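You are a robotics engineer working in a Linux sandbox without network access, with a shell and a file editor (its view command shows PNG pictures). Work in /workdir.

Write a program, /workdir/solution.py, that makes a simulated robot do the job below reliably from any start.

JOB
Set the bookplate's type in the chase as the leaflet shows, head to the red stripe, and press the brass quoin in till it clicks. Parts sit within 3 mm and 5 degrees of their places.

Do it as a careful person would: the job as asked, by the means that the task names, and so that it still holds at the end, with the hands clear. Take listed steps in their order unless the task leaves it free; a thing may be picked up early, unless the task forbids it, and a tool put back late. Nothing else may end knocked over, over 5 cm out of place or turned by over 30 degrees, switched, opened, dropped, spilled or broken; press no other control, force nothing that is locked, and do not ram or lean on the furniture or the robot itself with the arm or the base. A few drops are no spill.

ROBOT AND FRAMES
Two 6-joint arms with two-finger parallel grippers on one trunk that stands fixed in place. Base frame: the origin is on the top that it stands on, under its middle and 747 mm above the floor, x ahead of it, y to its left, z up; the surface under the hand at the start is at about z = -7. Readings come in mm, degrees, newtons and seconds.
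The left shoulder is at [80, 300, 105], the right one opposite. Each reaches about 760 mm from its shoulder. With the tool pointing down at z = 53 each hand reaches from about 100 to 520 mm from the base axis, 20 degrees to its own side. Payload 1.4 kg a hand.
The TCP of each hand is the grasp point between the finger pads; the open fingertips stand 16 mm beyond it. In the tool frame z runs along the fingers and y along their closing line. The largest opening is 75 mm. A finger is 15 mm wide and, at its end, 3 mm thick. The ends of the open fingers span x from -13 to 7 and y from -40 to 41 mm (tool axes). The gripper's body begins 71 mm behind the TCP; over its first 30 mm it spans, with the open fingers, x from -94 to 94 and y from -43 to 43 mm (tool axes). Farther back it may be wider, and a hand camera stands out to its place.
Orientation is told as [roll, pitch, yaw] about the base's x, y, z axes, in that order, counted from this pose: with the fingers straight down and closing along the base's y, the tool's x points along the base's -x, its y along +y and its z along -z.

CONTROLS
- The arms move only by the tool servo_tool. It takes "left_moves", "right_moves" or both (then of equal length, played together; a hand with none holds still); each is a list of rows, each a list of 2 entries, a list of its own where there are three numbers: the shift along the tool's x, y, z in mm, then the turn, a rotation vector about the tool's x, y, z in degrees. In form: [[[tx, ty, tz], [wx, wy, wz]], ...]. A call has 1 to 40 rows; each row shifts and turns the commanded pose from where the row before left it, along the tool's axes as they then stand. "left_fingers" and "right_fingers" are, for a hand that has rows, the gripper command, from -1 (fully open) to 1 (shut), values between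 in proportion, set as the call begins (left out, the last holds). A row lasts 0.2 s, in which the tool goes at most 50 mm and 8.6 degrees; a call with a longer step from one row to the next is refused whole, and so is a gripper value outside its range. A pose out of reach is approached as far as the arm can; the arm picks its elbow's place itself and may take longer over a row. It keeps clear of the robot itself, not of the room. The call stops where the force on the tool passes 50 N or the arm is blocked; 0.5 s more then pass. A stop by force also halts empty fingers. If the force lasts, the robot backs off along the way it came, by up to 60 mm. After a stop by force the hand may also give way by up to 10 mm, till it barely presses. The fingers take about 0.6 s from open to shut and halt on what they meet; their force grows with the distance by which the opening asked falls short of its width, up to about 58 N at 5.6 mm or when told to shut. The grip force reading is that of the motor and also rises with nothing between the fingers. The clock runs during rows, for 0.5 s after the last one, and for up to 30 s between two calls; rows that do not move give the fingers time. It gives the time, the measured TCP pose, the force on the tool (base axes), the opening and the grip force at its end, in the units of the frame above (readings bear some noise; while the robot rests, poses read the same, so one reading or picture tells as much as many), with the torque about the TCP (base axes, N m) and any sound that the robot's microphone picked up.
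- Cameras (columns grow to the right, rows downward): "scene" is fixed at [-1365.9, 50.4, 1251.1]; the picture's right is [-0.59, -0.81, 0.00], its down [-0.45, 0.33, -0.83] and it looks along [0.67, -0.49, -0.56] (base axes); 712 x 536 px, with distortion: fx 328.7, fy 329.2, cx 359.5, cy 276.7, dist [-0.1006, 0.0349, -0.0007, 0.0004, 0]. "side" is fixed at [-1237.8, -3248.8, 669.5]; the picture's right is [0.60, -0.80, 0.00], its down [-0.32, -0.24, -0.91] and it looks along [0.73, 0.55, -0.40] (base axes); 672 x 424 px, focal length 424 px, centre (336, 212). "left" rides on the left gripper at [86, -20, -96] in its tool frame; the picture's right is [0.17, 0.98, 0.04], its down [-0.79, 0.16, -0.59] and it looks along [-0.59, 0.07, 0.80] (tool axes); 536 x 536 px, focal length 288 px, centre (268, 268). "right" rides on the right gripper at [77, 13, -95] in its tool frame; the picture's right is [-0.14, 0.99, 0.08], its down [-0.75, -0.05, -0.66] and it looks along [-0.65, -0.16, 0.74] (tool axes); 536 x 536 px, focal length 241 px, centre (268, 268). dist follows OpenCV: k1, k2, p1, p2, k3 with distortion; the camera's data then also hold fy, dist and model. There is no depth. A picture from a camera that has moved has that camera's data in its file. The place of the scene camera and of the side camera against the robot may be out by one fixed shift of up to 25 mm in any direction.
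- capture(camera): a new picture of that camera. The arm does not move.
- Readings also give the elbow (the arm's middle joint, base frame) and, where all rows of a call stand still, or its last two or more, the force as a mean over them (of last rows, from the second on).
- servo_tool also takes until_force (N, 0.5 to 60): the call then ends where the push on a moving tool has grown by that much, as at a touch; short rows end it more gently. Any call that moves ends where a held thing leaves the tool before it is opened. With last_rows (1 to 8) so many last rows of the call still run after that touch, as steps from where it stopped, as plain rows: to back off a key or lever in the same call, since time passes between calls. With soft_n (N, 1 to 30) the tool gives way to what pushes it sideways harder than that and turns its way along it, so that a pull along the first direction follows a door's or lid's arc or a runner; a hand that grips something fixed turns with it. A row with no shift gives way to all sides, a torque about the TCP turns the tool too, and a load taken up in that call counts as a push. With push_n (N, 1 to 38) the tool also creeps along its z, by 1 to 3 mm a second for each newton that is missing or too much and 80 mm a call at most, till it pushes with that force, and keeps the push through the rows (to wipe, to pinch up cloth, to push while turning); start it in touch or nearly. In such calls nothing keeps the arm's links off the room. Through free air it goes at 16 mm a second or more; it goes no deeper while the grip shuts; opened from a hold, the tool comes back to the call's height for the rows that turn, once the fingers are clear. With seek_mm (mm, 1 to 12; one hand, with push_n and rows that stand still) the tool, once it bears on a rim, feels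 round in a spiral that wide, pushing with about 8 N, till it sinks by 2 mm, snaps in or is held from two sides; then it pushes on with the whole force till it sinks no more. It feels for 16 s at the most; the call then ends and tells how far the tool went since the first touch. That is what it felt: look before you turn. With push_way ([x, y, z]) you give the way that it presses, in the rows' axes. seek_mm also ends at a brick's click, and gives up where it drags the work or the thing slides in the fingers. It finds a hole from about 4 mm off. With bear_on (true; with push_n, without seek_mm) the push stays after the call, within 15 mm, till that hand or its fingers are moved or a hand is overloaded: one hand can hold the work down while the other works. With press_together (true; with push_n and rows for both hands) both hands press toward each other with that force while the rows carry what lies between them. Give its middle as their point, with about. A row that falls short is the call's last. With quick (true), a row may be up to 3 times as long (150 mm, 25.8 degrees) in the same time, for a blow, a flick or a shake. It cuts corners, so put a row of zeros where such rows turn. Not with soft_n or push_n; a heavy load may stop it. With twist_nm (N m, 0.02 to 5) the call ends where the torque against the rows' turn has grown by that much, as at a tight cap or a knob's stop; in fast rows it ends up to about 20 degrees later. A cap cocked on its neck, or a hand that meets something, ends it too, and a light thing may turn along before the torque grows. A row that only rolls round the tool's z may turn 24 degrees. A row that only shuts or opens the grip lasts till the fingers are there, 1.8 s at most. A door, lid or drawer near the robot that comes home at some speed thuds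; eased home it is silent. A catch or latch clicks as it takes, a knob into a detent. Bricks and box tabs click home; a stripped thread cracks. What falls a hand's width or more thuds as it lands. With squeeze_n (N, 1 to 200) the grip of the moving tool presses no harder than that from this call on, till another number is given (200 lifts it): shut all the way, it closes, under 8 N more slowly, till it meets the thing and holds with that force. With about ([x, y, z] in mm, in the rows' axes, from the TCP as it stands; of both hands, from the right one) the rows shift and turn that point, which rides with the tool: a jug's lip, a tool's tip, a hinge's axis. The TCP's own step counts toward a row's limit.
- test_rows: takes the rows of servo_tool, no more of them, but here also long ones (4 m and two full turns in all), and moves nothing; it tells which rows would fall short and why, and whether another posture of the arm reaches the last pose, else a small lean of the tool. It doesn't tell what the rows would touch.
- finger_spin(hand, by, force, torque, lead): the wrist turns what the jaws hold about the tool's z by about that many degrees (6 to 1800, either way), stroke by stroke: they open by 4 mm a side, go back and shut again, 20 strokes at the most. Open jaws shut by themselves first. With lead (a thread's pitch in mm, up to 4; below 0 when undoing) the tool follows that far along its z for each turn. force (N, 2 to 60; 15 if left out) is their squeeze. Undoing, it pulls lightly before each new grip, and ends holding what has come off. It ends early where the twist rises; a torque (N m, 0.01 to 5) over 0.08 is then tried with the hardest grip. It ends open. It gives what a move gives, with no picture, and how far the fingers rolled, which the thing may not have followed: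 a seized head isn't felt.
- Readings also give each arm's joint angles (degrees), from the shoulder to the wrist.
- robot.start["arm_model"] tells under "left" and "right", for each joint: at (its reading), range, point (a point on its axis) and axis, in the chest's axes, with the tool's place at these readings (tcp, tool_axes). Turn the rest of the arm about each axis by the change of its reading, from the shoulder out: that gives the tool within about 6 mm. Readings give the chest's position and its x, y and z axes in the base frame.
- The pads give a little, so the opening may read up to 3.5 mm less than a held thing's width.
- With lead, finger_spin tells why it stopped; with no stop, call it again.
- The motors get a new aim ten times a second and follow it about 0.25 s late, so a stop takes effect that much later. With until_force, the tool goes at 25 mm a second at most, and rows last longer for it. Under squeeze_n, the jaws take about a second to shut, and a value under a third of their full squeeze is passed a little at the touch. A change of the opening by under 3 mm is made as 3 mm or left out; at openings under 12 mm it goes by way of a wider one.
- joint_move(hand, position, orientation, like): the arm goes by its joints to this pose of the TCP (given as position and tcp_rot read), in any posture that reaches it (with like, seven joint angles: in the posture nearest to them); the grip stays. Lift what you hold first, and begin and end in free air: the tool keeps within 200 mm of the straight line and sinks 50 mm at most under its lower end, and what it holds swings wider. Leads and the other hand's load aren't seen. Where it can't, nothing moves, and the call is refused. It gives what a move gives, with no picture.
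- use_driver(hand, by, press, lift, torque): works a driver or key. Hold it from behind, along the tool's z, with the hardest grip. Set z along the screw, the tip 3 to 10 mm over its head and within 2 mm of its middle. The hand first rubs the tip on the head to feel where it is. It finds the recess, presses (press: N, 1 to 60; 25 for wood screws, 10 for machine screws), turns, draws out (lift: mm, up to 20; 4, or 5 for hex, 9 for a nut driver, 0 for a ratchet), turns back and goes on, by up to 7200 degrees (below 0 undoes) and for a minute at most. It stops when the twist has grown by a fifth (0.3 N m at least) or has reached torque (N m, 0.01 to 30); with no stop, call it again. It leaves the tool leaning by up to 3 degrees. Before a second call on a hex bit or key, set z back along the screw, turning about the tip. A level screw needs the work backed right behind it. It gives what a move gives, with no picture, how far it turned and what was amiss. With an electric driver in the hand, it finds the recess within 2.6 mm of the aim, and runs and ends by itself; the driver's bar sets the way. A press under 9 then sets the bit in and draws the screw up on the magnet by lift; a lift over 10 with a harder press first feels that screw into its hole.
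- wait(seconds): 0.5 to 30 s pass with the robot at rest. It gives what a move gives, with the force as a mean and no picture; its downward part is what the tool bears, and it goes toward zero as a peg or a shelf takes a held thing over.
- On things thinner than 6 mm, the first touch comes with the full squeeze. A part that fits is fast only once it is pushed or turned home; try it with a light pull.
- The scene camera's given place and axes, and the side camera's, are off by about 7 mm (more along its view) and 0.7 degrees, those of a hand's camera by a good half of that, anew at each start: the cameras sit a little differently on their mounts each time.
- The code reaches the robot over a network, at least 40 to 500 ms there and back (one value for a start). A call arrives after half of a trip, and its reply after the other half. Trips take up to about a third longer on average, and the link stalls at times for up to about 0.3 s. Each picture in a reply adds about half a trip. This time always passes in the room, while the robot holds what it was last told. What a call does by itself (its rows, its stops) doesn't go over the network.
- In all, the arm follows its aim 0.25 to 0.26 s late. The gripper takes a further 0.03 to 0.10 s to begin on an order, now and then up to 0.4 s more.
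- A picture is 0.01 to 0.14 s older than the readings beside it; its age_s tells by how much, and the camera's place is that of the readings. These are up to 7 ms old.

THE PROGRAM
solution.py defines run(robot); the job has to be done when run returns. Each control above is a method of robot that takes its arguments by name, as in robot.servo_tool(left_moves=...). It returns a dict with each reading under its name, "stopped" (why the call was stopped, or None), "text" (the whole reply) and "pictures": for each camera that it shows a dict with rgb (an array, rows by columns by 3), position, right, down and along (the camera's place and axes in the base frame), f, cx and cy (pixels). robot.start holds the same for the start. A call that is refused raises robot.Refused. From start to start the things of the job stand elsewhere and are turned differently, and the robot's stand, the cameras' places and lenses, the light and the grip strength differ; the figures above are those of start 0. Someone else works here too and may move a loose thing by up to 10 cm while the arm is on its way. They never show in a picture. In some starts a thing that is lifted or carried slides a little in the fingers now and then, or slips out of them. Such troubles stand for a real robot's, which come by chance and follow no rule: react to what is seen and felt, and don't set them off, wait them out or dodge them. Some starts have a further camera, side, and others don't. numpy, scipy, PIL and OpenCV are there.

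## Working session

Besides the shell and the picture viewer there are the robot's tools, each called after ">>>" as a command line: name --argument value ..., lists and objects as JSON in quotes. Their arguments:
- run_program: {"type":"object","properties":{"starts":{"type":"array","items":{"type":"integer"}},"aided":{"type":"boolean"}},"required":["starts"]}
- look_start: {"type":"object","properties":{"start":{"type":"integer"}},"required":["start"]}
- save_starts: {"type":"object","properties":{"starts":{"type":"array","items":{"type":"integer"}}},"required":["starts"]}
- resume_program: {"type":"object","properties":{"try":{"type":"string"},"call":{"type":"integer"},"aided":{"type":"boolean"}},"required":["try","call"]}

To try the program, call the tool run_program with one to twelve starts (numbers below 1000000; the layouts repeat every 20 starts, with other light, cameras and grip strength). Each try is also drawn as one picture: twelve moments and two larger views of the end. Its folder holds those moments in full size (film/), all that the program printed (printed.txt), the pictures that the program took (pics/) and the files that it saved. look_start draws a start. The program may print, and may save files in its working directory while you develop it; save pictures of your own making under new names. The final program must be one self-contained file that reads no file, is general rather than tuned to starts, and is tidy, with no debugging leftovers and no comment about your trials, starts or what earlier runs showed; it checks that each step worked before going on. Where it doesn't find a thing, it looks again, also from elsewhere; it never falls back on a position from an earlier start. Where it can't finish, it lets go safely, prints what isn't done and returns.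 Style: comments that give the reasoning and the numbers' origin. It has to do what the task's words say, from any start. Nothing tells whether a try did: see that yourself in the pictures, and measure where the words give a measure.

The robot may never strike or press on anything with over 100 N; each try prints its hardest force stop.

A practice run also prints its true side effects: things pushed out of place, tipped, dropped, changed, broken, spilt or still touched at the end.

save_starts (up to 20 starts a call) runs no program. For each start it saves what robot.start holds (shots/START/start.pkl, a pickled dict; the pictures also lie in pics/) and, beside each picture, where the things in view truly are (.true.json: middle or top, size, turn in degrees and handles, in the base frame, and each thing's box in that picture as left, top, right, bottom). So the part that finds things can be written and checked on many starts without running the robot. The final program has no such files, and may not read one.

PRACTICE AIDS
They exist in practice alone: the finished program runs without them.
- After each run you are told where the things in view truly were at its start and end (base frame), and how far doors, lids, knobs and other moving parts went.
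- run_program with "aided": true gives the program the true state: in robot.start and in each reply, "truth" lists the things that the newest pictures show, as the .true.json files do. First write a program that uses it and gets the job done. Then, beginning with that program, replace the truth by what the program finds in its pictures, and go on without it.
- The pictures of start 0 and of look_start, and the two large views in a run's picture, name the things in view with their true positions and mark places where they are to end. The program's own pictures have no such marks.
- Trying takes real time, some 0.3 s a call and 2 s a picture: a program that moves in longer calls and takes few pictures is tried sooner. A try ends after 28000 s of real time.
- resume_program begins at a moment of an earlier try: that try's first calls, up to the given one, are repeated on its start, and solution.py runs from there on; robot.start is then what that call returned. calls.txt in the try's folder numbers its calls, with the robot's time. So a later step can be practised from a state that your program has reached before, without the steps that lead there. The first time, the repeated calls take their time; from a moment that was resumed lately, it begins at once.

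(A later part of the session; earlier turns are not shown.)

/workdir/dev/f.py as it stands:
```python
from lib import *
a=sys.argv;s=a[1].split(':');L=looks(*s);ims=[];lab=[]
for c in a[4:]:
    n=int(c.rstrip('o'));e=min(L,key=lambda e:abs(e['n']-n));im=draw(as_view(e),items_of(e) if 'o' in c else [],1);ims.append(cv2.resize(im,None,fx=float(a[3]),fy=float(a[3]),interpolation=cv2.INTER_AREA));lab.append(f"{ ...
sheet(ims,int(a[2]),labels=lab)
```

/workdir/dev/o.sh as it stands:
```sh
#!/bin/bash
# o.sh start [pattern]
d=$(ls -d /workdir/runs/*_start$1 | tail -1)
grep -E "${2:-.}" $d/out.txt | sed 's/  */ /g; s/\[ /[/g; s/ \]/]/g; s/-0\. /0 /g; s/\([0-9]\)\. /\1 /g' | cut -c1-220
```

>>> run_program --starts '[102,113,114,120,121,122,123,124,125,126,127,128]'

```text
start 102: the program ran to its end; ended at 874 s after 479 calls; force stops 0; side effects: none; picture: runs/024_start102/film.png
truly, at the start (base frame, mm): type chase middle [357.0, -32.0, 10.0], turned 167.0 degrees; star block middle [367.0, 95.0, 10.0], turned 162.0 degrees; letter e block middle [445.0, -280.0, 10.0], turned -85.0 degrees; letter x block middle [333.0, 321.0, 10.0], turned -74.0 degrees; star block middle [246.0, -159.0, 10.0], turned -38.0 degrees; letter l block middle [525.0, 222.0, 10.0], turned 178.0 degrees; letter i block middle [234.0, 73.0, 10.0], turned 155.0 degrees; letter b block middle [285.0, 189.0, 10.0], turned 78.0 degrees; letter r block middle [481.0, -328.0, 10.0], turned 8.0 degrees; letter i block middle [229.0, 222.0, 10.0], turned -18.0 degrees; letter s block middle [531.0, 322.0, 10.0], turned 65.0 degrees; wooden reglet middle [144.0, -223.0, 8.0], turned 143.0 degrees; metal furniture bar middle [299.0, -248.0, 8.0], turned -103.0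 degrees; spring quoin middle [407.0, -201.0, 6.0], turned -51.0 degrees; letter f block middle [447.0, 259.0, 15.0], turned -102.0 degrees; letter p block middle [397.0, 192.0, 11.0], turned -45.0 degrees
truly, at the end (base frame, mm): type chase middle [357.0, -32.0, 10.0], turned 167.0 degrees; star block middle [307.0, -59.0, 21.0], turned 167.0 degrees; letter e block middle [336.0, -66.0, 21.0], turned 167.0 degrees; letter x block middle [361.0, -72.0, 21.0], turned 167.0 degrees; star block middle [392.0, -79.0, 21.0], turned -13.0 degrees; letter l block middle [309.0, -16.0, 21.0], turned 167.0 degrees; letter i block middle [327.0, -20.0, 21.0], turned -13.0 degrees; letter b block middle [346.0, -25.0, 21.0], turned 167.0 degrees; letter r block middle [372.0, -31.0, 21.0], turned 167.0 degrees; letter i block middle [392.0, -36.0, 21.0], turned 167.0 degrees; letter s block middle [409.0, -40.0, 21.0], turned 167.0 degrees; wooden reglet middle [354.0, -48.0, 19.0], turned 167.0 degrees; metal furniture bar middle [365.0, -3.0, 19.0], turned -13.0 degrees; spring quoin middle [368.0, 14.0, 26.0], turned 167.0 degrees; linen cloth middle [224.0, -435.0, 19.0], its own corners [[198.0, -420.0, -1.0], [110.0, -482.0, 15.0], [322.0, -505.0, -1.0], [266.0, -380.0, -1.0]], 25% lying open; letter p block middle [397.0, 192.0, 11.0], turned -45.0 degrees

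start 113: the program ran to its end; ended at 918 s after 490 calls; force stops 0; side effects: none; picture: runs/024_start113/film.png
truly, at the start (base frame, mm): type chase middle [359.0, -9.0, 9.0], turned -175.0 degrees; star block middle [412.0, 381.0, 9.0], turned -100.0 degrees; star block middle [381.0, -193.0, 9.0], turned 135.0 degrees; letter i block middle [562.0, -231.0, 9.0], turned 102.0 degrees; wooden reglet middle [444.0, -238.0, 7.0], turned -170.0 degrees; metal furniture bar middle [516.0, -327.0, 7.0], turned 155.0 degrees; spring quoin middle [331.0, -359.0, 5.0], turned -8.0 degrees; letter p block middle [378.0, 193.0, 8.0], turned -47.0 degrees; letter f block middle [311.0, 159.0, 8.0], turned -62.0 degrees; linen cloth middle [409.0, -515.0, 18.0], its own corners [[379.0, -510.0, -3.0], [321.0, -600.0, 13.0], [526.0, -543.0, -3.0], [427.0, -448.0, -3.0]], 25% lying open; glue bottle middle [554.0, 483.0, 84.0], turned 86.0 degrees; bookplate leaflet middle [601.0, 48.0, 135.0], turned -83.0 degrees; sample book leaflet middle [474.0, 291.0, -220.0], turned -101.0 degrees; wall shelf leaflet middle [561.0, -257.0, -220.0], turned -68.0 degrees
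truly, at the end (base frame, mm): type chase middle [359.0, -9.0, 9.0], turned -175.0 degrees; star block middle [317.0, -53.0, 21.0], turned -175.0 degrees; letter e block middle [349.0, -51.0, 21.0], turned -175.0 degrees; letter x block middle [376.0, -48.0, 21.0], turned -175.0 degrees; star block middle [410.0, -45.0, 21.0], turned -175.0 degrees; letter l block middle [305.0, -9.0, 21.0], turned -175.0 degrees; letter i block middle [396.0, -1.0, 21.0], turned 5.0 degrees; letter b block middle [345.0, -5.0, 21.0], turned -175.0 degrees; letter r block middle [374.0, -3.0, 21.0], turned -175.0 degrees; letter i block middle [324.0, -7.0, 21.0], turned -175.0 degrees; letter s block middle [415.0, 1.0, 21.0], turned -175.0 degrees; wooden reglet middle [361.0, -27.0, 19.0], turned -175.0 degrees; metal furniture bar middle [356.0, 23.0, 19.0], turned -175.0 degrees; spring quoin middle [355.0, 42.0, 27.0], turned 5.0 degrees; letter f block middle [311.0, 159.0, 8.0], turned -62.0 degrees; letter p block middle [378.0, 193.0, 8.0], turned -47.0 degrees

start 114: the program ran to its end; ended at 813 s after 486 calls; force stops 0; side effects: none; picture: runs/024_start114/film.png
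truly, at the start (base frame, mm): type chase middle [361.0, -59.0, 3.0], turned 179.0 degrees; star block middle [359.0, 353.0, 2.0], turned 41.0 degrees; letter e block middle [309.0, 201.0, 2.0], turned 73.0 degrees; letter x block middle [185.0, -239.0, 2.0], turned 45.0 degrees; star block middle [380.0, 109.0, 2.0], turned 89.0 degrees; letter i block middle [165.0, -19.0, 2.0], turned 178.0 degrees; letter b block middle [240.0, 82.0, 2.0], turned 141.0 degrees; letter r block middle [244.0, 139.0, 2.0], turned 83.0 degrees; letter s block middle [421.0, 457.0, 2.0], turned -107.0 degrees; wooden reglet middle [402.0, -292.0, 1.0], turned 18.0 degrees; metal furniture bar middle [288.0, -246.0, 1.0], turned 98.0 degrees; spring quoin middle [491.0, -199.0, -1.0], turned -129.0 degrees; letter f block middle [321.0, 306.0, 7.0], turned -118.0 degrees; letter p block middle [391.0, 227.0, 3.0], turned -99.0 degrees; linen cloth middle [276.0, -432.0, 12.0], its own corners [[247.0, -421.0, -8.0], [171.0, -495.0, 7.0], [383.0, -486.0, -8.0], [309.0, -371.0, -8.0]], 25% lying open; bookplate leaflet middle [604.0, 86.0, 132.0], turned -97.0 degrees
truly, at the end (base frame, mm): type chase middle [361.0, -59.0, 3.0], turned 179.0 degrees; star block middle [404.0, -98.0, 13.0], turned 179.0 degrees; letter e block middle [348.0, -97.0, 13.0], turned 179.0 degrees; letter x block middle [373.0, -97.0, 13.0], turned 179.0 degrees; star block middle [318.0, -97.0, 13.0], turned 179.0 degrees; letter l block middle [311.0, -55.0, 13.0], turned 179.0 degrees; metal furniture bar middle [362.0, -30.0, 12.0], turned 179.0 degrees; spring quoin middle [361.0, -13.0, 19.0], turned 180.0 degrees; linen cloth middle [276.0, -432.0, 12.0], its own corners [[247.0, -421.0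, -8.0], [171.0, -495.0, 7.0], [383.0, -486.0, -8.0], [309.0, -371.0, -8.0]], 25% lying open; letter f block middle [321.0, 306.0, 7.0], turned -118.0 degrees

start 120: the program ran to its end; ended at 935 s after 466 calls; force stops 0; side effects: none; picture: runs/024_start120/film.png
truly, at the start (base frame, mm): type chase middle [335.0, -98.0, 4.0], turned -75.0 degrees; letter e block middle [199.0, 121.0, 4.0], turned 127.0 degrees; letter i block middle [399.0, 266.0, 4.0], turned -26.0 degrees; letter b block middle [121.0, 164.0, 4.0], turned 69.0 degrees; letter r block middle [296.0, 286.0, 4.0], turned -86.0 degrees; letter i block middle [509.0, -332.0, 4.0], turned -60.0 degrees; letter s block middle [139.0, -81.0, 4.0], turned -153.0 degrees; wooden reglet middle [380.0, -218.0, 3.0], turned -159.0 degrees; metal furniture bar middle [521.0, -210.0, 3.0], turned -74.0 degrees; spring quoin middle [454.0, -38.0, 1.0], turned 106.0 degrees; letter f block middle [334.0, 217.0, 9.0], turned -77.0 degrees; letter p block middle [329.0, 160.0, 4.0], turned -103.0 degrees; linen cloth middle [414.0, -525.0, 14.0], its own corners [[384.0, -521.0, -6.0], [329.0, -613.0, 9.0], [532.0, -549.0, -6.0], [430.0, -457.0, -6.0]], 25% lying open; bookplate leaflet middle [582.0, 69.0, 116.0], turned -77.0 degrees; sample book leaflet middle [493.0, 230.0, -239.0], turned -51.0 degrees; wall shelf leaflet middle [533.0, -199.0, -239.0], turned -92.0 degrees
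truly, at the end (base frame, mm): type chase middle [335.0, -98.0, 4.0], turned -75.0 degrees; star block middle [359.0, -49.0, 14.0], turned -75.0 degrees; star block middle [381.0, -128.0, 14.0], turned 105.0 degrees; letter l block middle [344.0, -145.0, 14.0], turned -75.0 degrees; letter i block middle [323.0, -67.0, 14.0], turned -75.0 degrees; letter r block middle [328.0, -86.0, 14.0], turned -75.0 degrees; letter s block middle [319.0, -52.0, 14.0], turned -75.0 degrees; wooden reglet middle [351.0, -93.0, 13.0], turned -75.0 degrees; metal furniture bar middle [309.0, -105.0, 13.0], turned 105.0 degrees; spring quoin middle [293.0, -109.0, 19.0], turned -75.0 degrees; letter p block middle [329.0, 160.0, 4.0], turned -103.0 degrees; linen cloth middle [414.0, -525.0, 14.0], its own corners [[384.0, -521.0, -6.0], [329.0, -613.0, 9.0], [532.0, -549.0, -6.0], [430.0, -457.0, -6.0]], 25% lying open
Not done: the reglet in line 2 does not seem to be at its place.

start 121: the program ran to its end; ended at 1248 s after 640 calls; force stops 0; side effects: none; picture: runs/024_start121/film.png
truly, at the start (base frame, mm): type chase middle [168.0, -9.0, 2.0], turned -88.0 degrees; star block middle [444.0, -257.0, 1.0], turned -143.0 degrees; letter e block middle [304.0, 237.0, 1.0], turned -42.0 degrees; letter x block middle [234.0, 421.0, 1.0], turned -132.0 degrees; star block middle [23.0, 455.0, 1.0], turned -97.0 degrees; letter l block middle [355.0, 524.0, 1.0], turned 161.0 degrees; letter i block middle [158.0, 169.0, 1.0], turned -150.0 degrees; letter b block middle [340.0, 376.0, 1.0], turned -21.0 degrees; letter r block middle [369.0, 104.0, 1.0], turned -114.0 degrees; letter s block middle [395.0, -222.0, 1.0], turned -27.0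 degrees; wooden reglet middle [309.0, 101.0, 0.0], turned 95.0 degrees; metal furniture bar middle [270.0, -197.0, 0.0], turned -83.0 degrees; spring quoin middle [381.0, -138.0, -2.0], turned 153.0 degrees; letter p block middle [382.0, 273.0, 7.0], turned -109.0 degrees; marble bookend middle [477.0, -435.0, 58.0], turned -49.0 degrees; bookplate leaflet middle [535.0, 175.0, 127.0], turned -90.0 degrees
truly, at the end (base frame, mm): type chase middle [168.0, -9.0, 2.0], turned -88.0 degrees; star block middle [203.0, 34.0, 12.0], turned 92.0 degrees; letter e block middle [204.0, -20.0, 12.0], turned -88.0 degrees; letter x block middle [204.0, 4.0, 12.0], turned -88.0 degrees; star block middle [205.0, -49.0, 12.0], turned 92.0 degrees; letter l block middle [165.0, -57.0, 12.0], turned -88.0 degrees; letter i block middle [163.0, 24.0, 12.0], turned 92.0 degrees; letter b block middle [164.0, -21.0, 12.0], turned -88.0 degrees; letter r block middle [164.0, 4.0, 12.0], turned -88.0 degrees; letter i block middle [165.0, -40.0, 12.0], turned 92.0 degrees; letter s block middle [163.0, 40.0, 12.0], turned -88.0 degrees; wooden reglet middle [184.0, -8.0, 10.0], turned 92.0 degrees; metal furniture bar middle [140.0, -9.0, 10.0], turned 92.0 degrees; spring quoin middle [124.0, -10.0, 17.0], turned 91.0 degrees; linen cloth middle [259.0, -368.0, 11.0], its own corners [[230.0, -359.0, -9.0], [159.0, -439.0, 7.0], [370.0, -414.0, -9.0], [287.0, -305.0, -9.0]], 25% lying open; letter p block middle [382.0, 273.0, 7.0], turned -109.0 degrees

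start 122: the program ran to its end; ended at 1204 s after 536 calls; force stops 0; side effects: none; picture: runs/024_start122/film.png
truly, at the start (base frame, mm): type chase middle [357.0, -32.0, 10.0], turned 167.0 degrees; star block middle [367.0, 95.0, 10.0], turned 162.0 degrees; letter e block middle [445.0, -280.0, 10.0], turned -85.0 degrees; letter x block middle [333.0, 321.0, 10.0], turned -74.0 degrees; letter l block middle [525.0, 222.0, 10.0], turned 178.0 degrees; letter r block middle [481.0, -328.0, 10.0], turned 8.0 degrees; letter s block middle [531.0, 322.0, 10.0], turned 65.0 degrees; wooden reglet middle [144.0, -223.0, 8.0], turned 143.0 degrees; metal furniture bar middle [299.0, -248.0, 8.0], turned -103.0 degrees; spring quoin middle [407.0, -201.0, 6.0], turned -51.0 degrees; letter f block middle [447.0, 259.0, 15.0], turned -102.0 degrees; letter p block middle [397.0, 192.0, 11.0], turned -45.0 degrees; linen cloth middle [224.0, -435.0, 19.0], its own corners [[198.0, -420.0, -1.0], [110.0, -482.0, 15.0], [322.0, -505.0, -1.0], [266.0, -380.0, -1.0]], 25% lying open; marble bookend middle [511.0, 512.0, 66.0], turned 145.0 degrees; bookplate leaflet middle [639.0, 22.0, 136.0], turned -104.0 degrees; wall shelf leaflet middle [478.0, -275.0, -219.0], turned -97.0 degrees
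truly, at the end (base frame, mm): type chase middle [357.0, -32.0, 10.0], turned 167.0 degrees; star block middle [307.0, -59.0, 21.0], turned 167.0 degrees; letter e block middle [336.0, -66.0, 21.0], turned 167.0 degrees; letter x block middle [361.0, -72.0, 21.0], turned 167.0 degrees; star block middle [392.0, -79.0, 21.0], turned -13.0 degrees; letter l block middle [309.0, -16.0, 21.0], turned 167.0 degrees; letter i block middle [392.0, -36.0, 21.0], turned 167.0 degrees; letter b block middle [346.0, -25.0, 21.0], turned 167.0 degrees; letter r block middle [372.0, -31.0, 21.0], turned 167.0 degrees; letter i block middle [327.0, -20.0, 21.0], turned -13.0 degrees; letter s block middle [409.0, -40.0, 21.0], turned 167.0 degrees; wooden reglet middle [354.0, -48.0, 19.0], turned -13.0 degrees; metal furniture bar middle [365.0, -3.0, 19.0], turned -13.0 degrees; spring quoin middle [368.0, 14.0, 26.0], turned 167.0 degrees; linen cloth middle [224.0, -435.0, 19.0], its own corners [[198.0, -420.0, -1.0], [110.0, -482.0, 15.0], [322.0, -505.0, -1.0], [266.0, -380.0, -1.0]], 25% lying open; letter p block middle [397.0, 192.0, 11.0], turned -45.0 degrees

start 123: the program ran to its end; ended at 764 s after 472 calls; force stops 0; side effects: none; picture: runs/024_start123/film.png
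truly, at the start (base frame, mm): type chase middle [197.0, 12.0, 3.0], turned -92.0 degrees; star block middle [328.0, 270.0, 3.0], turned -92.0 degrees; letter e block middle [365.0, 200.0, 3.0], turned 38.0 degrees; letter x block middle [277.0, -394.0, 3.0], turned -109.0 degrees; star block middle [443.0, 15.0, 3.0], turned 93.0 degrees; letter l block middle [481.0, 117.0, 3.0], turned 159.0 degrees; letter i block middle [439.0, -114.0, 3.0], turned -57.0 degrees; letter b block middle [227.0, 154.0, 3.0], turned -175.0 degrees; letter r block middle [316.0, -219.0, 3.0], turned 66.0 degrees; letter i block middle [228.0, -276.0, 3.0], turned 98.0 degrees; wooden reglet middle [380.0, -416.0, 1.0], turned -144.0 degrees; metal furniture bar middle [389.0, -94.0, 1.0], turned 71.0 degrees; spring quoin middle [233.0, -167.0, -1.0], turned -175.0 degrees; letter f block middle [313.0, 168.0, 3.0], turned -121.0 degrees; letter p block middle [419.0, 72.0, 6.0], turned -83.0 degrees; bookplate leaflet middle [604.0, -141.0, 127.0], turned -101.0 degrees
truly, at the end (base frame, mm): type chase middle [197.0, 12.0, 3.0], turned -92.0 degrees; star block middle [237.0, -35.0, 15.0], turned -92.0 degrees; letter e block middle [238.0, -3.0, 15.0], turned -92.0 degrees; letter x block middle [239.0, 24.0, 15.0], turned -92.0 degrees; star block middle [240.0, 58.0, 15.0], turned 88.0 degrees; letter l block middle [191.0, -41.0, 15.0], turned -92.0 degrees; letter i block middle [192.0, -22.0, 15.0], turned 88.0 degrees; letter b block middle [192.0, -1.0, 15.0], turned -92.0 degrees; letter r block middle [193.0, 27.0, 15.0], turned -92.0 degrees; letter i block middle [194.0, 50.0, 15.0], turned -92.0 degrees; letter s block middle [195.0, 69.0, 15.0], turned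 -92.0 degrees; wooden reglet middle [216.0, 12.0, 13.0], turned 88.0 degrees; metal furniture bar middle [166.0, 14.0, 13.0], turned 88.0 degrees; spring quoin middle [147.0, 14.0, 21.0], turned -92.0 degrees; letter f block middle [313.0, 168.0, 3.0], turned -121.0 degrees; linen cloth middle [242.0, -552.0, 12.0], its own corners [[215.0, -539.0, -9.0], [133.0, -608.0, 7.0], [346.0, -614.0, -9.0], [280.0, -493.0, -9.0]], 25% lying open

start 124: the program ran to its end; ended at 932 s after 503 calls; force stops 0; side effects: none; picture: runs/024_start124/film.png
truly, at the start (base frame, mm): type chase middle [307.0, -78.0, 11.0], turned -105.0 degrees; star block middle [325.0, 304.0, 10.0], turned 167.0 degrees; letter e block middle [404.0, 221.0, 10.0], turned 179.0 degrees; letter x block middle [315.0, 93.0, 10.0], turned 28.0 degrees; star block middle [344.0, -257.0, 10.0], turned -51.0 degrees; letter l block middle [379.0, -358.0, 10.0], turned 92.0 degrees; letter i block middle [243.0, 196.0, 10.0], turned 74.0 degrees; letter b block middle [452.0, -49.0, 10.0], turned -172.0 degrees; letter r block middle [121.0, -20.0, 10.0], turned 179.0 degrees; letter i block middle [171.0, -214.0, 10.0], turned 33.0 degrees; letter s block middle [468.0, 37.0, 10.0], turned -12.0 degrees; wooden reglet middle [36.0, -80.0, 9.0], turned 169.0 degrees; metal furniture bar middle [257.0, -429.0, 9.0], turned 12.0 degrees; spring quoin middle [283.0, -302.0, 7.0], turned -103.0 degrees; letter f block middle [388.0, 160.0, 11.0], turned -113.0 degrees; spray bottle middle [528.0, 320.0, 133.0], turned -20.0 degrees
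truly, at the end (base frame, mm): type chase middle [307.0, -78.0, 11.0], turned -105.0 degrees; star block middle [334.0, -133.0, 22.0], turned 75.0 degrees; letter e block middle [342.0, -102.0, 22.0], turned -105.0 degrees; letter x block middle [349.0, -76.0, 22.0], turned -105.0 degrees; star block middle [358.0, -43.0, 22.0], turned 75.0 degrees; letter l block middle [288.0, -130.0, 22.0], turned -105.0 degrees; letter i block middle [293.0, -111.0, 22.0], turned 75.0 degrees; letter b block middle [299.0, -91.0, 22.0], turned -105.0 degrees; letter r block middle [306.0, -63.0, 22.0], turned -105.0 degrees; letter i block middle [312.0, -41.0, 22.0], turned -105.0 degrees; letter s block middle [317.0, -24.0, 22.0], turned -105.0 degrees; wooden reglet middle [324.0, -82.0, 20.0], turned -105.0 degrees; metal furniture bar middle [276.0, -70.0, 20.0], turned 75.0 degrees; spring quoin middle [259.0, -65.0, 28.0], turned 75.0 degrees; linen cloth middle [168.0, -532.0, 19.0], its own corners [[142.0, -516.0, -1.0], [53.0, -575.0, 15.0], [264.0, -605.0, -1.0], [212.0, -478.0, -1.0]], 25% lying open; letter f block middle [388.0, 160.0, 11.0], turned -113.0 degrees

start 125: the program ran to its end; ended at 929 s after 527 calls; force stops 0; side effects: none; picture: runs/024_start125/film.png
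truly, at the start (base frame, mm): type chase middle [358.0, 73.0, 3.0], turned 174.0 degrees; star block middle [218.0, 340.0, 3.0], turned 122.0 degrees; letter e block middle [170.0, 191.0, 3.0], turned -116.0 degrees; letter x block middle [174.0, -216.0, 3.0], turned 154.0 degrees; star block middle [172.0, 291.0, 3.0], turned -92.0 degrees; letter l block middle [341.0, -64.0, 3.0], turned 163.0 degrees; letter i block middle [441.0, 456.0, 3.0], turned 23.0 degrees; letter b block middle [196.0, 107.0, 3.0], turned 22.0 degrees; letter i block middle [318.0, -253.0, 3.0], turned 62.0 degrees; letter s block middle [367.0, 366.0, 3.0], turned 170.0 degrees; wooden reglet middle [400.0, -164.0, 2.0], turned -94.0 degrees; metal furniture bar middle [194.0, -99.0, 2.0], turned 131.0 degrees; spring quoin middle [620.0, -131.0, -1.0], turned 136.0 degrees; letter p block middle [404.0, 238.0, 8.0], turned -137.0 degrees; linen cloth middle [326.0, -387.0, 12.0], its own corners [[297.0, -378.0, -9.0], [228.0, -460.0, 7.0], [439.0, -430.0, -9.0], [353.0, -322.0, -9.0]], 25% lying open; letter f block middle [288.0, 382.0, 3.0], turned -67.0 degrees
truly, at the end (base frame, mm): type chase middle [358.0, 73.0, 3.0], turned 174.0 degrees; star block middle [401.0, 26.0, 15.0], turned 174.0 degrees; letter e block middle [339.0, 33.0, 15.0], turned 174.0 degrees; letter x block middle [367.0, 30.0, 15.0], turned 174.0 degrees; star block middle [306.0, 36.0, 15.0], turned 174.0 degrees; letter l block middle [303.0, 83.0, 15.0], turned 174.0 degrees; letter i block middle [323.0, 81.0, 15.0], turned -6.0 degrees; letter b block middle [344.0, 79.0, 15.0], turned 174.0 degrees; letter r block middle [373.0, 76.0, 15.0], turned 174.0 degrees; letter i block middle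 [396.0, 73.0, 15.0], turned -6.0 degrees; letter s block middle [415.0, 71.0, 15.0], turned 174.0 degrees; wooden reglet middle [356.0, 54.0, 13.0], turned -6.0 degrees; metal furniture bar middle [362.0, 105.0, 13.0], turned 174.0 degrees; spring quoin middle [363.0, 124.0, 21.0], turned -6.0 degrees; letter f block middle [288.0, 382.0, 3.0], turned -67.0 degrees; linen cloth middle [326.0, -387.0, 12.0], its own corners [[297.0, -378.0, -9.0], [228.0, -460.0, 7.0], [439.0, -430.0, -9.0], [353.0, -322.0, -9.0]], 25% lying open

start 126: the program ran to its end; ended at 919 s after 575 calls; force stops 0; side effects: none; picture: runs/024_start126/film.png
truly, at the start (base frame, mm): type chase middle [295.0, -90.0, 7.0], turned 5.0 degrees; star block middle [269.0, -287.0, 6.0], turned 156.0 degrees; letter e block middle [331.0, 274.0, 6.0], turned 134.0 degrees; letter x block middle [173.0, -173.0, 6.0], turned 38.0 degrees; star block middle [369.0, 199.0, 6.0], turned -128.0 degrees; letter l block middle [8.0, 134.0, 6.0], turned -59.0 degrees; letter b block middle [228.0, 155.0, 6.0], turned -43.0 degrees; letter r block middle [274.0, 355.0, 6.0], turned -51.0 degrees; letter i block middle [352.0, -252.0, 6.0], turned 157.0 degrees; letter s block middle [484.0, 235.0, 6.0], turned 103.0 degrees; wooden reglet middle [334.0, -377.0, 5.0], turned 54.0 degrees; metal furniture bar middle [613.0, -327.0, 5.0], turned 14.0 degrees; spring quoin middle [422.0, -389.0, 3.0], turned 124.0 degrees; letter f block middle [327.0, 162.0, 13.0], turned -121.0 degrees; glue bottle middle [561.0, 405.0, 83.0], turned -133.0 degrees; letter p block middle [409.0, 126.0, 8.0], turned -94.0 degrees
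truly, at the end (base frame, mm): type chase middle [295.0, -90.0, 7.0], turned 5.0 degrees; star block middle [333.0, -51.0, 16.0], turned -175.0 degrees; letter e block middle [304.0, -54.0, 16.0], turned 5.0 degrees; letter x block middle [280.0, -56.0, 16.0], turned 5.0 degrees; star block middle [250.0, -58.0, 16.0], turned 5.0 degrees; letter l block middle [342.0, -91.0, 16.0], turned 5.0 degrees; letter b block middle [307.0, -93.0, 16.0], turned 5.0 degrees; metal furniture bar middle [297.0, -118.0, 15.0], turned 5.0 degrees; marble bookend middle [182.0, -541.0, 63.0], turned 159.0 degrees; letter f block middle [327.0, 162.0, 13.0], turned -121.0 degrees; linen cloth middle [391.0, -532.0, 17.0], its own corners [[361.0, -527.0, -4.0], [302.0, -615.0, 12.0], [508.0, -562.0, -4.0], [411.0, -465.0, -4.0]], 25% lying open; letter p block middle [409.0, 126.0, 8.0], turned -94.0 degrees; glue bottle middle [561.0, 405.0, 83.0], turned -133.0 degrees

start 127: the program ran to its end; ended at 729 s after 470 calls; force stops 0; side effects: none; picture: runs/024_start127/film.png
truly, at the start (base frame, mm): type chase middle [358.0, -100.0, 6.0], turned -85.0 degrees; star block middle [267.0, 37.0, 6.0], turned 147.0 degrees; letter e block middle [205.0, -41.0, 6.0], turned -62.0 degrees; letter x block middle [370.0, 161.0, 6.0], turned -10.0 degrees; star block middle [175.0, 87.0, 6.0], turned 19.0 degrees; letter l block middle [264.0, 271.0, 6.0], turned -7.0 degrees; letter b block middle [294.0, -307.0, 6.0], turned 31.0 degrees; letter r block middle [474.0, -409.0, 6.0], turned -75.0 degrees; letter i block middle [208.0, 185.0, 6.0], turned 3.0 degrees; letter s block middle [345.0, 88.0, 6.0], turned 19.0 degrees; wooden reglet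 middle [206.0, -207.0, 4.0], turned 171.0 degrees; metal furniture bar middle [398.0, -259.0, 4.0], turned -18.0 degrees; spring quoin middle [578.0, -349.0, 2.0], turned 82.0 degrees; letter f block middle [265.0, 180.0, 12.0], turned -137.0 degrees; letter p block middle [420.0, 104.0, 5.0], turned -32.0 degrees; linen cloth middle [404.0, -552.0, 15.0], its own corners [[374.0, -547.0, -5.0], [316.0, -637.0, 10.0], [521.0, -580.0, -5.0], [422.0, -485.0, -5.0]], 25% lying open
truly, at the end (base frame, mm): type chase middle [358.0, -100.0, 6.0], turned -85.0 degrees; star block middle [392.0, -52.0, 16.0], turned -85.0 degrees; letter e block middle [398.0, -110.0, 16.0], turned -85.0 degrees; star block middle [401.0, -140.0, 16.0], turned 95.0 degrees; letter l block middle [359.0, -151.0, 16.0], turned -85.0 degrees; letter i block middle [357.0, -133.0, 16.0], turned 95.0 degrees; letter b block middle [355.0, -114.0, 16.0], turned -85.0 degrees; letter r block middle [353.0, -87.0, 16.0], turned -85.0 degrees; letter i block middle [351.0, -66.0, 16.0], turned -85.0 degrees; letter s block middle [349.0, -48.0, 16.0], turned -85.0 degrees; wooden reglet middle [375.0, -99.0, 15.0], turned -85.0 degrees; metal furniture bar middle [329.0, -103.0, 15.0], turned 95.0 degrees; spring quoin middle [311.0, -105.0, 22.0], turned -85.0 degrees; letter f block middle [265.0, 180.0, 12.0], turned -137.0 degrees; linen cloth middle [404.0, -552.0, 15.0], its own corners [[374.0, -547.0, -5.0], [316.0, -637.0, 10.0], [521.0, -580.0, -5.0], [422.0, -485.0, -5.0]], 25% lying open; letter p block middle [420.0, 104.0, 5.0], turned -32.0 degrees

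start 128: the program ran to its end; ended at 1107 s after 540 calls; force stops 0; side effects: none; picture: runs/024_start128/film.png
truly, at the start (base frame, mm): type chase middle [355.0, -144.0, 7.0], turned 1.0 degrees; star block middle [251.0, -3.0, 6.0], turned 172.0 degrees; letter e block middle [122.0, 233.0, 6.0], turned -164.0 degrees; letter x block middle [147.0, 168.0, 6.0], turned -144.0 degrees; star block middle [362.0, -386.0, 6.0], turned -71.0 degrees; letter l block middle [124.0, -193.0, 6.0], turned 124.0 degrees; letter i block middle [353.0, 255.0, 6.0], turned 92.0 degrees; letter b block middle [418.0, 181.0, 6.0], turned 120.0 degrees; letter r block middle [218.0, 125.0, 6.0], turned 112.0 degrees; letter s block middle [94.0, -5.0, 6.0], turned -3.0 degrees; wooden reglet middle [229.0, -394.0, 5.0], turned 3.0 degrees; metal furniture bar middle [178.0, -45.0, 5.0], turned -57.0 degrees; spring quoin middle [425.0, -311.0, 3.0], turned -71.0 degrees; letter f block middle [325.0, 158.0, 7.0], turned -109.0 degrees; letter p block middle [445.0, 130.0, 7.0], turned -148.0 degrees; linen cloth middle [316.0, -533.0, 16.0], its own corners [[287.0, -524.0, -4.0], [217.0, -606.0, 12.0], [428.0, -577.0, -4.0], [343.0, -469.0, -4.0]], 25% lying open
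truly, at the end (base frame, mm): type chase middle [355.0, -144.0, 7.0], turned 1.0 degrees; star block middle [312.0, -109.0, 17.0], turned -179.0 degrees; letter e block middle [367.0, -107.0, 17.0], turned 1.0 degrees; letter x block middle [343.0, -108.0, 17.0], turned 1.0 degrees; star block middle [396.0, -107.0, 17.0], turned 1.0 degrees; letter l block middle [404.0, -147.0, 17.0], turned 1.0 degrees; letter i block middle [322.0, -149.0, 17.0], turned 1.0 degrees; letter b block middle [368.0, -148.0, 17.0], turned 1.0 degrees; letter r block middle [342.0, -149.0, 17.0], turned 1.0 degrees; letter i block middle [386.0, -148.0, 17.0], turned 1.0 degrees; letter s block middle [305.0, -150.0, 17.0], turned 1.0 degrees; wooden reglet middle [355.0, -128.0, 15.0], turned 1.0 degrees; metal furniture bar middle [356.0, -173.0, 15.0], turned -179.0 degrees; spring quoin middle [356.0, -189.0, 22.0], turned -179.0 degrees; linen cloth middle [316.0, -533.0, 16.0], its own corners [[287.0, -524.0, -4.0], [217.0, -606.0, 12.0], [428.0, -577.0, -4.0], [343.0, -469.0, -4.0]], 25% lying open; letter f block middle [325.0, 158.0, 7.0], turned -109.0 degrees
```

```bash
cd /workdir/dev; for s in 102 113 114 120 121 122 123 124 125 126 127 128; do echo "== $s"; bash o.sh $s 'Trouble|strang|gone|Error|press.*True|shove|route|short|stock|lead S' | cut -c1-170; grep forme ../runs/024_start$s/out.txt | tail -1 | sed 's/  */ /g' | grep -oE '(reglet|bar|quoin)[^)]*\)' | tr '\n' ' '; echo; done
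```

```text
== 102
 34 62 stock 0.98 quoin:0.67[0 1 -0.] missing [] lumps 2
126 241 short 14.75 0.4 [32.51 -36.02 150.63 62.35 -4.98 -70.42] [32.1 -37.05 147.64 66.36 -4.97 -70.24] ['head pan, tilt: [2.7, 58.3]']
126 241 Trouble the right arm fell short: None ['advance', 'bring_on', 'take', 'steer', 'move', 'follow']
131 255 gone []
131 255 stock 0.98 quoin:0.67[0 1 -0.] missing [] lumps 2
137 272 short 11.34 0.15 [52.05 -36.61 150.77 65.87 9.5 89.51] [51.66 -37.21 148.39 68.96 9.5 90.22] ['head pan, tilt: [2.7, 58.3]']
137 272 Trouble the right arm fell short: None ['advance', 'bring_on', 'take', 'steer', 'move', 'follow']
142 289 gone []
142 289 stock 0.98 quoin:0.67[0 1 -0.] missing [] lumps 2
187 367 lead S 2.1
192 384 lead S 6.5
194 392 lead S 16.2
209 418 lead S 20.9
468 852 press 15 [0.0, 0.4, 22.3] True
reglet -0.3 0.3 0 (0.7) bar -0.4 -0.3 0 (0.8) quoin -0.0 -1.2 0 (0.6) 
== 113
 34 67 stock 1.06 reglet:0.78 quoin:0.77[0 1 0.] missing [] lumps 3
 95 200 Trouble the E is not where it was ['advance', 'bring_on', 'see_loose']
102 214 gone []
102 214 stock 1.06 reglet:0.78 quoin:0.77[0 1 0.] missing [] lumps 3
193 374 lead S 2.7
196 386 lead S 7.8
199 399 lead S 20.4
479 896 press 5 [2.3, -1.7, 8.0] True
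reglet -0.6 0.2 0 (0.8) bar 0.2 -0.0 -0 (0.8) quoin -0.1 -0.7 -0 (0.7) 
== 114
 34 59 stock 0.97 quoin:0.65[0 1 -0.] missing [] lumps 5
205 346 Trouble the S is not where it was ['advance', 'bring_on', 'see_loose']
212 362 gone []
212 362 stock 0.97 quoin:0.65[0 1 -0.] missing [] lumps 4
214 365 lead S 2.6
220 378 lead S 9.0
222 380 lead S 20.6
475 793 press 15 [-1.8, -2.3, 27.1] True
reglet -0.4 0.4 1 (0.8) bar -0.4 0.3 0 (0.9) quoin 0.5 -1.0 0 (0.6) 
== 120
 34 70 stock 0.92 quoin:0.69[0 1 0.] missing [] lumps 4
161 322 lead S 4.4
334 661 short 0.87 0.2 [19.3 49.07 48.53 82.89 -7.58 86.31] [19.3 48.72 49.35 82.31 -7.59 86.45] ['stopped in row 6 (right hand): the held thing left the tool; the comman
334 661 Trouble the right arm fell short: stopped in row 6 (right hand): the held thing left the tool; the commanded pose is now the measured one ['advance', 'bring_on', 
341 684 gone []
341 684 stock 0.92 quoin:0.69[0 1 0.] missing [] lumps 4
455 911 press 5 [-0.3, -0.2, 5.5] True
reglet 0.7 -8.6 -0 (0.0) bar -0.5 -0.2 0 (0.8) quoin -0.0 -1.0 0 (0.7) 
== 121
 34 67 stock 0.93 quoin:0.74[0 1 -0.] missing [] lumps 6
 35 94 route 15.88 4.29
 72 158 route 13.45 2.07
141 276 short 17.06 0.86 [76.36 -20.74 148.83 56.07 39.54 94.87] [75.4 -22.87 146.03 60.99 39.93 95.63] []
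141 276 Trouble the left arm fell short: None ['advance', 'bring_on', 'take', 'steer', 'move', 'follow']
147 291 gone []
147 291 stock 0.93 quoin:0.74[0 1 -0.] missing [] lumps 6
156 308 short 20.41 11.6 [41.99 -1.69 124.19 61.31 16.39 -74.71] [47.16 -3.98 121.07 64.16 12.98 -69.56] ['stopped in row 18 (left hand): the held thing left the tool; th
156 308 Trouble the left arm fell short: stopped in row 18 (left hand): the held thing left the tool; the commanded pose is now the measured one ['advance', 'bring_on', '
163 328 gone []
163 328 stock 0.93 quoin:0.74[0 1 -0.] star:0.96[1 0 -0.] missing [] lumps 6
185 386 Trouble the star is not where it was ['advance', 'bring_on', 'see_loose']
192 405 gone []
192 405 stock 0.93 quoin:0.74[0 1 -0.] star:0.85[0 0 -1.] missing [] lumps 6
205 435 short 27.0 0.78 [95.83 11.88 123.7 61.49 -21.69 47.24] [95.7 9.26 120.33 67.98 -22.22 46.87] ['the left forearm leant on something, up to 20 N', 'stops so far: 1'
205 435 Trouble the left arm fell short: stopped in row 4 (left hand): the arm was blocked; the commanded pose is now the measured one ['advance', 'bring_on', 'put_down',
219 474 gone []
219 474 stock 0.93 quoin:0.74[0 1 -0.] star:0.85[-1 0 0.] missing [] lumps 6
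236 516 strangers [array([199.78, 576.14, 15.])]
253 556 Trouble the work makes no headway []
260 576 gone []
260 576 stock 0.93 quoin:0.74[0 1 -0.] missing [] lumps 6
324 685 route 16.22 4.3
326 689 lead S 2.8
332 711 lead S 11.1
334 718 lead S 23.0
350 748 lead S 25.0
370 777 route 14.04 2.04
579 1138 route 15.81 2.77
629 1227 press 10 [-1.8, -3.0, 18.7] True
reglet -0.1 0.5 0 (0.9) bar -0.8 -0.3 -0 (0.9) quoin -0.4 -1.2 -0 (0.8) 
== 122
 34 74 stock 0.98 P:0.79 quoin:0.77[0 1 -0.] missing [] lumps 4
131 288 short 9.23 0.2 [33.1 -36.21 150.59 62.51 -5.49 -71.21] [32.85 -36.54 148.59 64.92 -5.52 -71.17] []
131 288 Trouble the right arm fell short: None ['advance', 'bring_on', 'take', 'steer', 'move', 'follow']
136 304 gone []
136 304 stock 0.98 P:0.79 quoin:0.77[0 1 -0.] missing [] lumps 4
142 324 short 11.65 0.22 [51.37 -36.87 150.84 65.99 9.9 90.23] [51.35 -37.19 148.29 68.86 10 90.27] []
142 324 Trouble the right arm fell short: None ['advance', 'bring_on', 'take', 'steer', 'move', 'follow']
147 343 gone []
147 343 stock 0.98 P:0.79 quoin:0.77[0 1 -0.] missing [] lumps 4
153 362 short 11.35 0.52 [33.21 -36 150.58 62.44 -5.43 -71.2] [32.71 -36.44 148.15 65.37 -5.45 -71.05] []
153 362 Trouble the right arm fell short: None ['advance', 'bring_on', 'take', 'steer', 'move', 'follow']
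158 378 gone []
158 378 stock 0.98 P:0.79 quoin:0.77[0 1 -0.] missing [] lumps 4
166 401 short 10.84 0.09 [50.79 -36.55 150.69 66.09 10.1 90.61] [50.56 -37.11 148.41 69.07 10.1 90.97] []
166 401 Trouble the right arm fell short: None ['advance', 'bring_on', 'take', 'steer', 'move', 'follow']
171 420 gone []
171 420 stock 0.98 P:0.79 quoin:0.77[0 1 -0.] missing [] lumps 4
175 437 short 14.05 0.03 [92.25 -19.85 145.75 69.96 -15.75 46.59] [92.54 -21.4 143.33 74.08 -15.63 46.15] []
175 437 Trouble the right arm fell short: None ['advance', 'bring_on', 'take', 'steer', 'move', 'follow']
180 455 gone []
180 455 stock 0.98 P:0.79 quoin:0.77[0 1 -0.] missing [] lumps 4
245 592 lead S 3.1
263 637 lead S 5.4
410 933 Trouble the L is no longer under the hand ['advance', 'bring_on', 'take']
420 966 gone ['L']
420 966 stock 0.98 P:0.79 quoin:0.77[0 1 -0.] missing [] lumps 4
525 1179 press 5 [-2.7, -3.1, 0.5] True
reglet -0.3 0.7 -0 (1.0) bar -0.7 -0.1 0 (0.7) quoin -0.2 -1.1 -0 (0.6) 
== 123
 34 58 stock 1.05 quoin:0.81[0 1 -0.] missing [] lumps 4
 36 87 Trouble the star is not where it was ['advance', 'bring_on', 'see_loose']
 43 106 gone []
 43 106 stock 1.05 quoin:0.81[0 1 -0.] missing [] lumps 5
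209 359 lead S 5.8
369 609 strangers [array([315.94, -125.06, 15.])]
461 741 press 10 [-1.5, -4.9, 22.2] True
reglet -0.2 -0.5 0 (0.8) bar -0.9 -0.8 0 (0.8) quoin -0.4 -1.2 -0 (0.7) 
== 124
 34 64 stock 1.04 P:0.79 I:0.79 bar:0.77 quoin:0.80[0 1 -0.] S:0.72 missing [] lumps 6
143 286 route 2014.48 0.36
145 290 route 4014.84 0.73
145 290 Trouble no free way was found for the right arm ['advance', 'bring_on', 'go', 'travel', 'route']
153 318 gone []
153 318 stock 1.04 P:0.79 I:0.79 bar:0.77 quoin:0.80[0 1 -0.] S:0.72 missing [] lumps 6
156 333 route 2013.89 0.44
221 452 lead S 4.6
492 909 press 10 [0.5, -4.2, 16.8] True
reglet -1.0 -0.6 0 (0.8) bar -0.6 -1.1 -0 (0.7) quoin -0.5 -1.5 -0 (0.7) 
== 125
 34 61 stock 1.08 quoin:0.68[0 1 0.] missing [] lumps 4
200 352 lead S 2.7
206 365 lead S 12.5
208 370 lead S 25.4
246 434 Trouble the I is not where it was ['advance', 'bring_on', 'see_loose']
253 445 gone []
253 445 stock 1.08 quoin:0.68[0 1 0.] missing [] lumps 4
256 457 Trouble the I is not where it was ['advance', 'bring_on', 'see_loose']
263 476 gone []
263 476 stock 1.08 quoin:0.68[0 1 0.] missing [] lumps 4
429 736 shove quoin 10.33 inf
429 736 shove quoin 10.33 inf
430 741 route 24.5 3.93
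438 764 gone []
438 764 stock 1.08 quoin:0.53[0 1 -0.] missing [] lumps 4
442 776 Trouble the quoin is no longer under the hand ['advance', 'bring_on', 'take']
446 787 gone []
446 787 stock 1.08 quoin:0.53[0 -1 -0.] missing [] lumps 4
516 909 press 10 [0.0, -0.4, 18.2] True
reglet -0.6 0.6 -0 (0.9) bar -0.7 -0.4 0 (0.8) quoin -0.1 -1.2 -0 (0.7) 
== 126
 34 57 stock 0.92 quoin:0.73[0 1 -0.] missing [] lumps 6
120 216 Trouble the star is not where it was ['advance', 'bring_on', 'see_loose']
127 233 gone []
127 233 stock 0.92 quoin:0.73[0 1 -0.] missing [] lumps 6
190 309 Trouble the reglet did not go down ['advance', 'set_in']
196 320 short 10.61 0.41 [62.99 4.83 127.91 52.42 5.84 -33.26] [63.16 3.68 126.48 55.01 6 -33.06] []
196 320 Trouble the right arm fell short: None ['recover', 'back_off', 'put_aside', 'put_down', 'let_go', 'fingers', 'follow']
204 339 gone []
204 339 stock 0.92 quoin:0.73[0 1 -0.] missing [] lumps 6
252 420 lead S 4.1
366 597 route 19.97 0.35
368 604 strangers [array([-50.9 , 61.86, 15.]), array([-62.9 , 151.86, 15.])]
377 614 route 1007.07 0.32
377 614 Trouble no free way was found for the left arm ['advance', 'bring_on', 'put_down', 'go', 'travel', 'route']
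392 652 gone []
392 652 stock 0.92 quoin:0.73[0 1 -0.] missing [] lumps 7
564 901 press 10 [4.4, -0.6, 21.3] True
reglet 0.2 -1.3 0 (0.8) bar -0.3 -0.6 0 (0.8) quoin -0.1 -1.7 -1 (0.6) 
== 127
 34 57 stock 0.99 quoin:0.77[0 1 0.] missing [] lumps 3
170 271 lead S 1.1
176 286 lead S 3.3
178 291 lead S 15.2
222 356 Trouble the R is no longer under the hand ['advance', 'bring_on', 'take']
230 375 gone ['R']
230 375 stock 0.99 quoin:0.77[0 1 0.] missing [] lumps 3
459 711 press 10 [0.0, -0.5, 23.0] True
reglet -0.2 -0.3 -1 (0.7) bar 0.2 -0.3 0 (0.8) quoin 0.1 -1.5 -0 (0.7) 
== 128
 34 73 stock 0.94 E:0.78 quoin:0.66[0 1 -0.] missing [] lumps 1
 59 147 Trouble the X is not where it was ['advance', 'bring_on', 'see_loose']
 68 176 gone []
 68 176 stock 0.94 E:0.78 quoin:0.66[0 1 -0.] missing [] lumps 1
111 262 route 5023.42 2.17
115 277 short 21.76 0.21 [-30.33 -17.52 140.74 71.69 0.56 45.91] [-30.85 -18.87 136.49 77.35 0.51 46.4] []
115 277 Trouble the left arm fell short: None ['advance', 'bring_on', 'take', 'steer', 'move', 'follow']
119 289 route 5023.45 2.18
119 289 gone []
119 289 stock 0.94 E:0.78 quoin:0.66[0 1 -0.] missing [] lumps 1
121 292 route 5023.42 2.17
125 306 short 25.4 1.34 [-31.28 -17.72 140.76 71.67 0.73 46.18] [-30.4 -18.46 135.38 77.91 0.65 46.46] []
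125 306 Trouble the left arm fell short: None ['advance', 'bring_on', 'take', 'steer', 'move', 'follow']
129 318 route 5023.35 2.15
129 318 gone []
129 318 stock 0.94 E:0.78 quoin:0.66[0 1 -0.] missing [] lumps 1
129 318 shove E inf 4.21
131 322 route 5023.42 2.17
131 322 shove E inf 4.21
245 549 lead S -3.2
247 552 lead S 6.3
264 581 lead S 9.0
529 1081 press 10 [1.7, 0.5, 22.6] True
reglet -0.4 0.6 -0 (1.0) bar -0.1 0.0 -0 (0.9) quoin 0.1 -1.0 -0 (0.8) 
```

```bash
cd /workdir/dev; awk '$1>=135 && $1<=262' ../runs/024_start121/out.txt | grep -vE ' at \[|forme' | cut -c1-420 | sed 's/  */ /g'; python3 f.py 121 4 0.62 194 199 202 204 208 212 215 219 && echo ok
```

```text
135 261 plan star left 2.78 take 0.96 [ 320. -220.] 0 0 16.0
138 272 see star True [ -0. 0.7 -0. -0. 0. 179.8] 0.78
141 276 short 17.06 0.86 [ 76.36 -20.74 148.83 56.07 39.54 94.87] [ 75.4 -22.87 146.03 60.99 39.93 95.63] []
141 276 Trouble the left arm fell short: None ['advance', 'bring_on', 'take', 'steer', 'move', 'follow']
147 291 gone []
147 291 stock 0.93 quoin:0.74[-0. 1. -0.] missing [] lumps 6
147 291 plan star left 1.74 take 0.29 [160. 510.] 0 0 16.0
149 294 see star True [ 0.2 -0.7 -0. 0. -0. 0.1] 0.93
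154 301 took star 0.83 [-0.6 0.4 -1.3 -0. -0.1 0.1] -1.1
155 304 put 0.18 (np.int64(0), np.int64(0))
156 308 short 20.41 11.6 [ 41.99 -1.69 124.19 61.31 16.39 -74.71] [ 47.16 -3.98 121.07 64.16 12.98 -69.56] ['stopped in row 18 (left hand): the held thing left the tool; the commanded pose is now the measured one']
156 308 Trouble the left arm fell short: stopped in row 18 (left hand): the held thing left the tool; the commanded pose is now the measured one ['advance', 'bring_on', 'put_down', 'go', 'travel', 'travel', 'follow']
163 328 gone []
163 328 stock 0.93 quoin:0.74[-0. 1. -0.] star:0.96[ 1. 0. -0.] missing [] lumps 6
163 328 plan star left 3.14 take 0.62 [270. 510.] 0 0 16.0
165 343 see star True [ -0. 0.1 20.2 -179.9 0. -0. ] 0.7
165 343 plan star left 4.08 take 0.81 [270. 510.] 0 0 16.0
167 357 see star True [ 0. 0.1 0.1 0. 0. 180. ] 0.61
175 367 took star 0.77 [ 0.5 0.3 -0.5 -0. 0.1 -0.2] -1.1
176 370 put 1.68 (np.int64(4), np.int64(0))
183 383 plan star left 0.32 take 0.08 goal 0 0 16.0
185 386 see star True [-12.5 8.3 -0. -0. 0. 176.4] 0.39
185 386 Trouble the star is not where it was ['advance', 'bring_on', 'see_loose']
192 405 gone []
192 405 stock 0.93 quoin:0.74[-0. 1. -0.] star:0.85[ 0. -0. -1.] missing [] lumps 6
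192 405 plan star left 6.73 take 1.38 [130.54 505.46] 0 0 16.0
194 416 see star True [ 0.1 0.1 0. -0. -0. -180. ] 0.72
201 425 took star 0.85 [-0.8 -0.9 0.4 -0. 0.1 0.7] -1.1
202 427 put 1.07 (np.int64(3), np.int64(0))
205 435 short 27.0 0.78 [ 95.83 11.88 123.7 61.49 -21.69 47.24] [ 95.7 9.26 120.33 67.98 -22.22 46.87] ['the left forearm leant on something, up to 20 N', 'stops so far: 1', 'stopped in row 4 (left hand): the arm was blocked; the commanded pose is now the measured one']
205 435 Trouble the left arm fell short: stopped in row 4 (left hand): the arm was blocked; the commanded pose is now the measured one ['advance', 'bring_on', 'put_down', 'move', 'follow']
206 437 put 1.18 (np.int64(1), np.int64(844))
219 474 gone []
219 474 stock 0.93 quoin:0.74[-0. 1. -0.] star:0.85[-1. 0. 0.] missing [] lumps 6
219 474 plan star left 4.25 take 0.04 [279.46 504.54] 0 0 16.0
221 484 see star True [ 0. -0.8 -2.9 0.7 -0. -0. ] 0.76
226 491 took star 0.8 [ 0.3 0.3 0.5 -0. 0.5 0.2] -1.35
227 493 put 0.05 (np.int64(0), np.int64(0))
234 505 plan star left 3.15 take 0.63 [350. 450.] 0 0 16.0
236 516 see star True [ -0. 0.4 -1.1 -0. -0.1 180. ] 0.69
236 516 strangers [array([199.78, 576.14, 15. ])]
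236 516 plan star left 3.61 take 1.03 [270. 510.] 0 0 16.0
238 531 see star True [ 0. 0. -0.6 -0. -0.5 -180. ] 0.86
245 540 took star 0.5 [-0.6 -0.1 -0.5 -0.2 0.5 0.2] -1.1
246 543 put 1.21 (np.int64(3), np.int64(0))
253 556 Trouble the work makes no headway []
260 576 gone []
260 576 stock 0.93 quoin:0.74[-0. 1. -0.] missing [] lumps 6
260 576 plan star left 0.3 take 0.06 goal 0 0 16.0
262 583 see star True [ 1.9 -1. -0. -0. -0. -0.8] 0.87
ok
```

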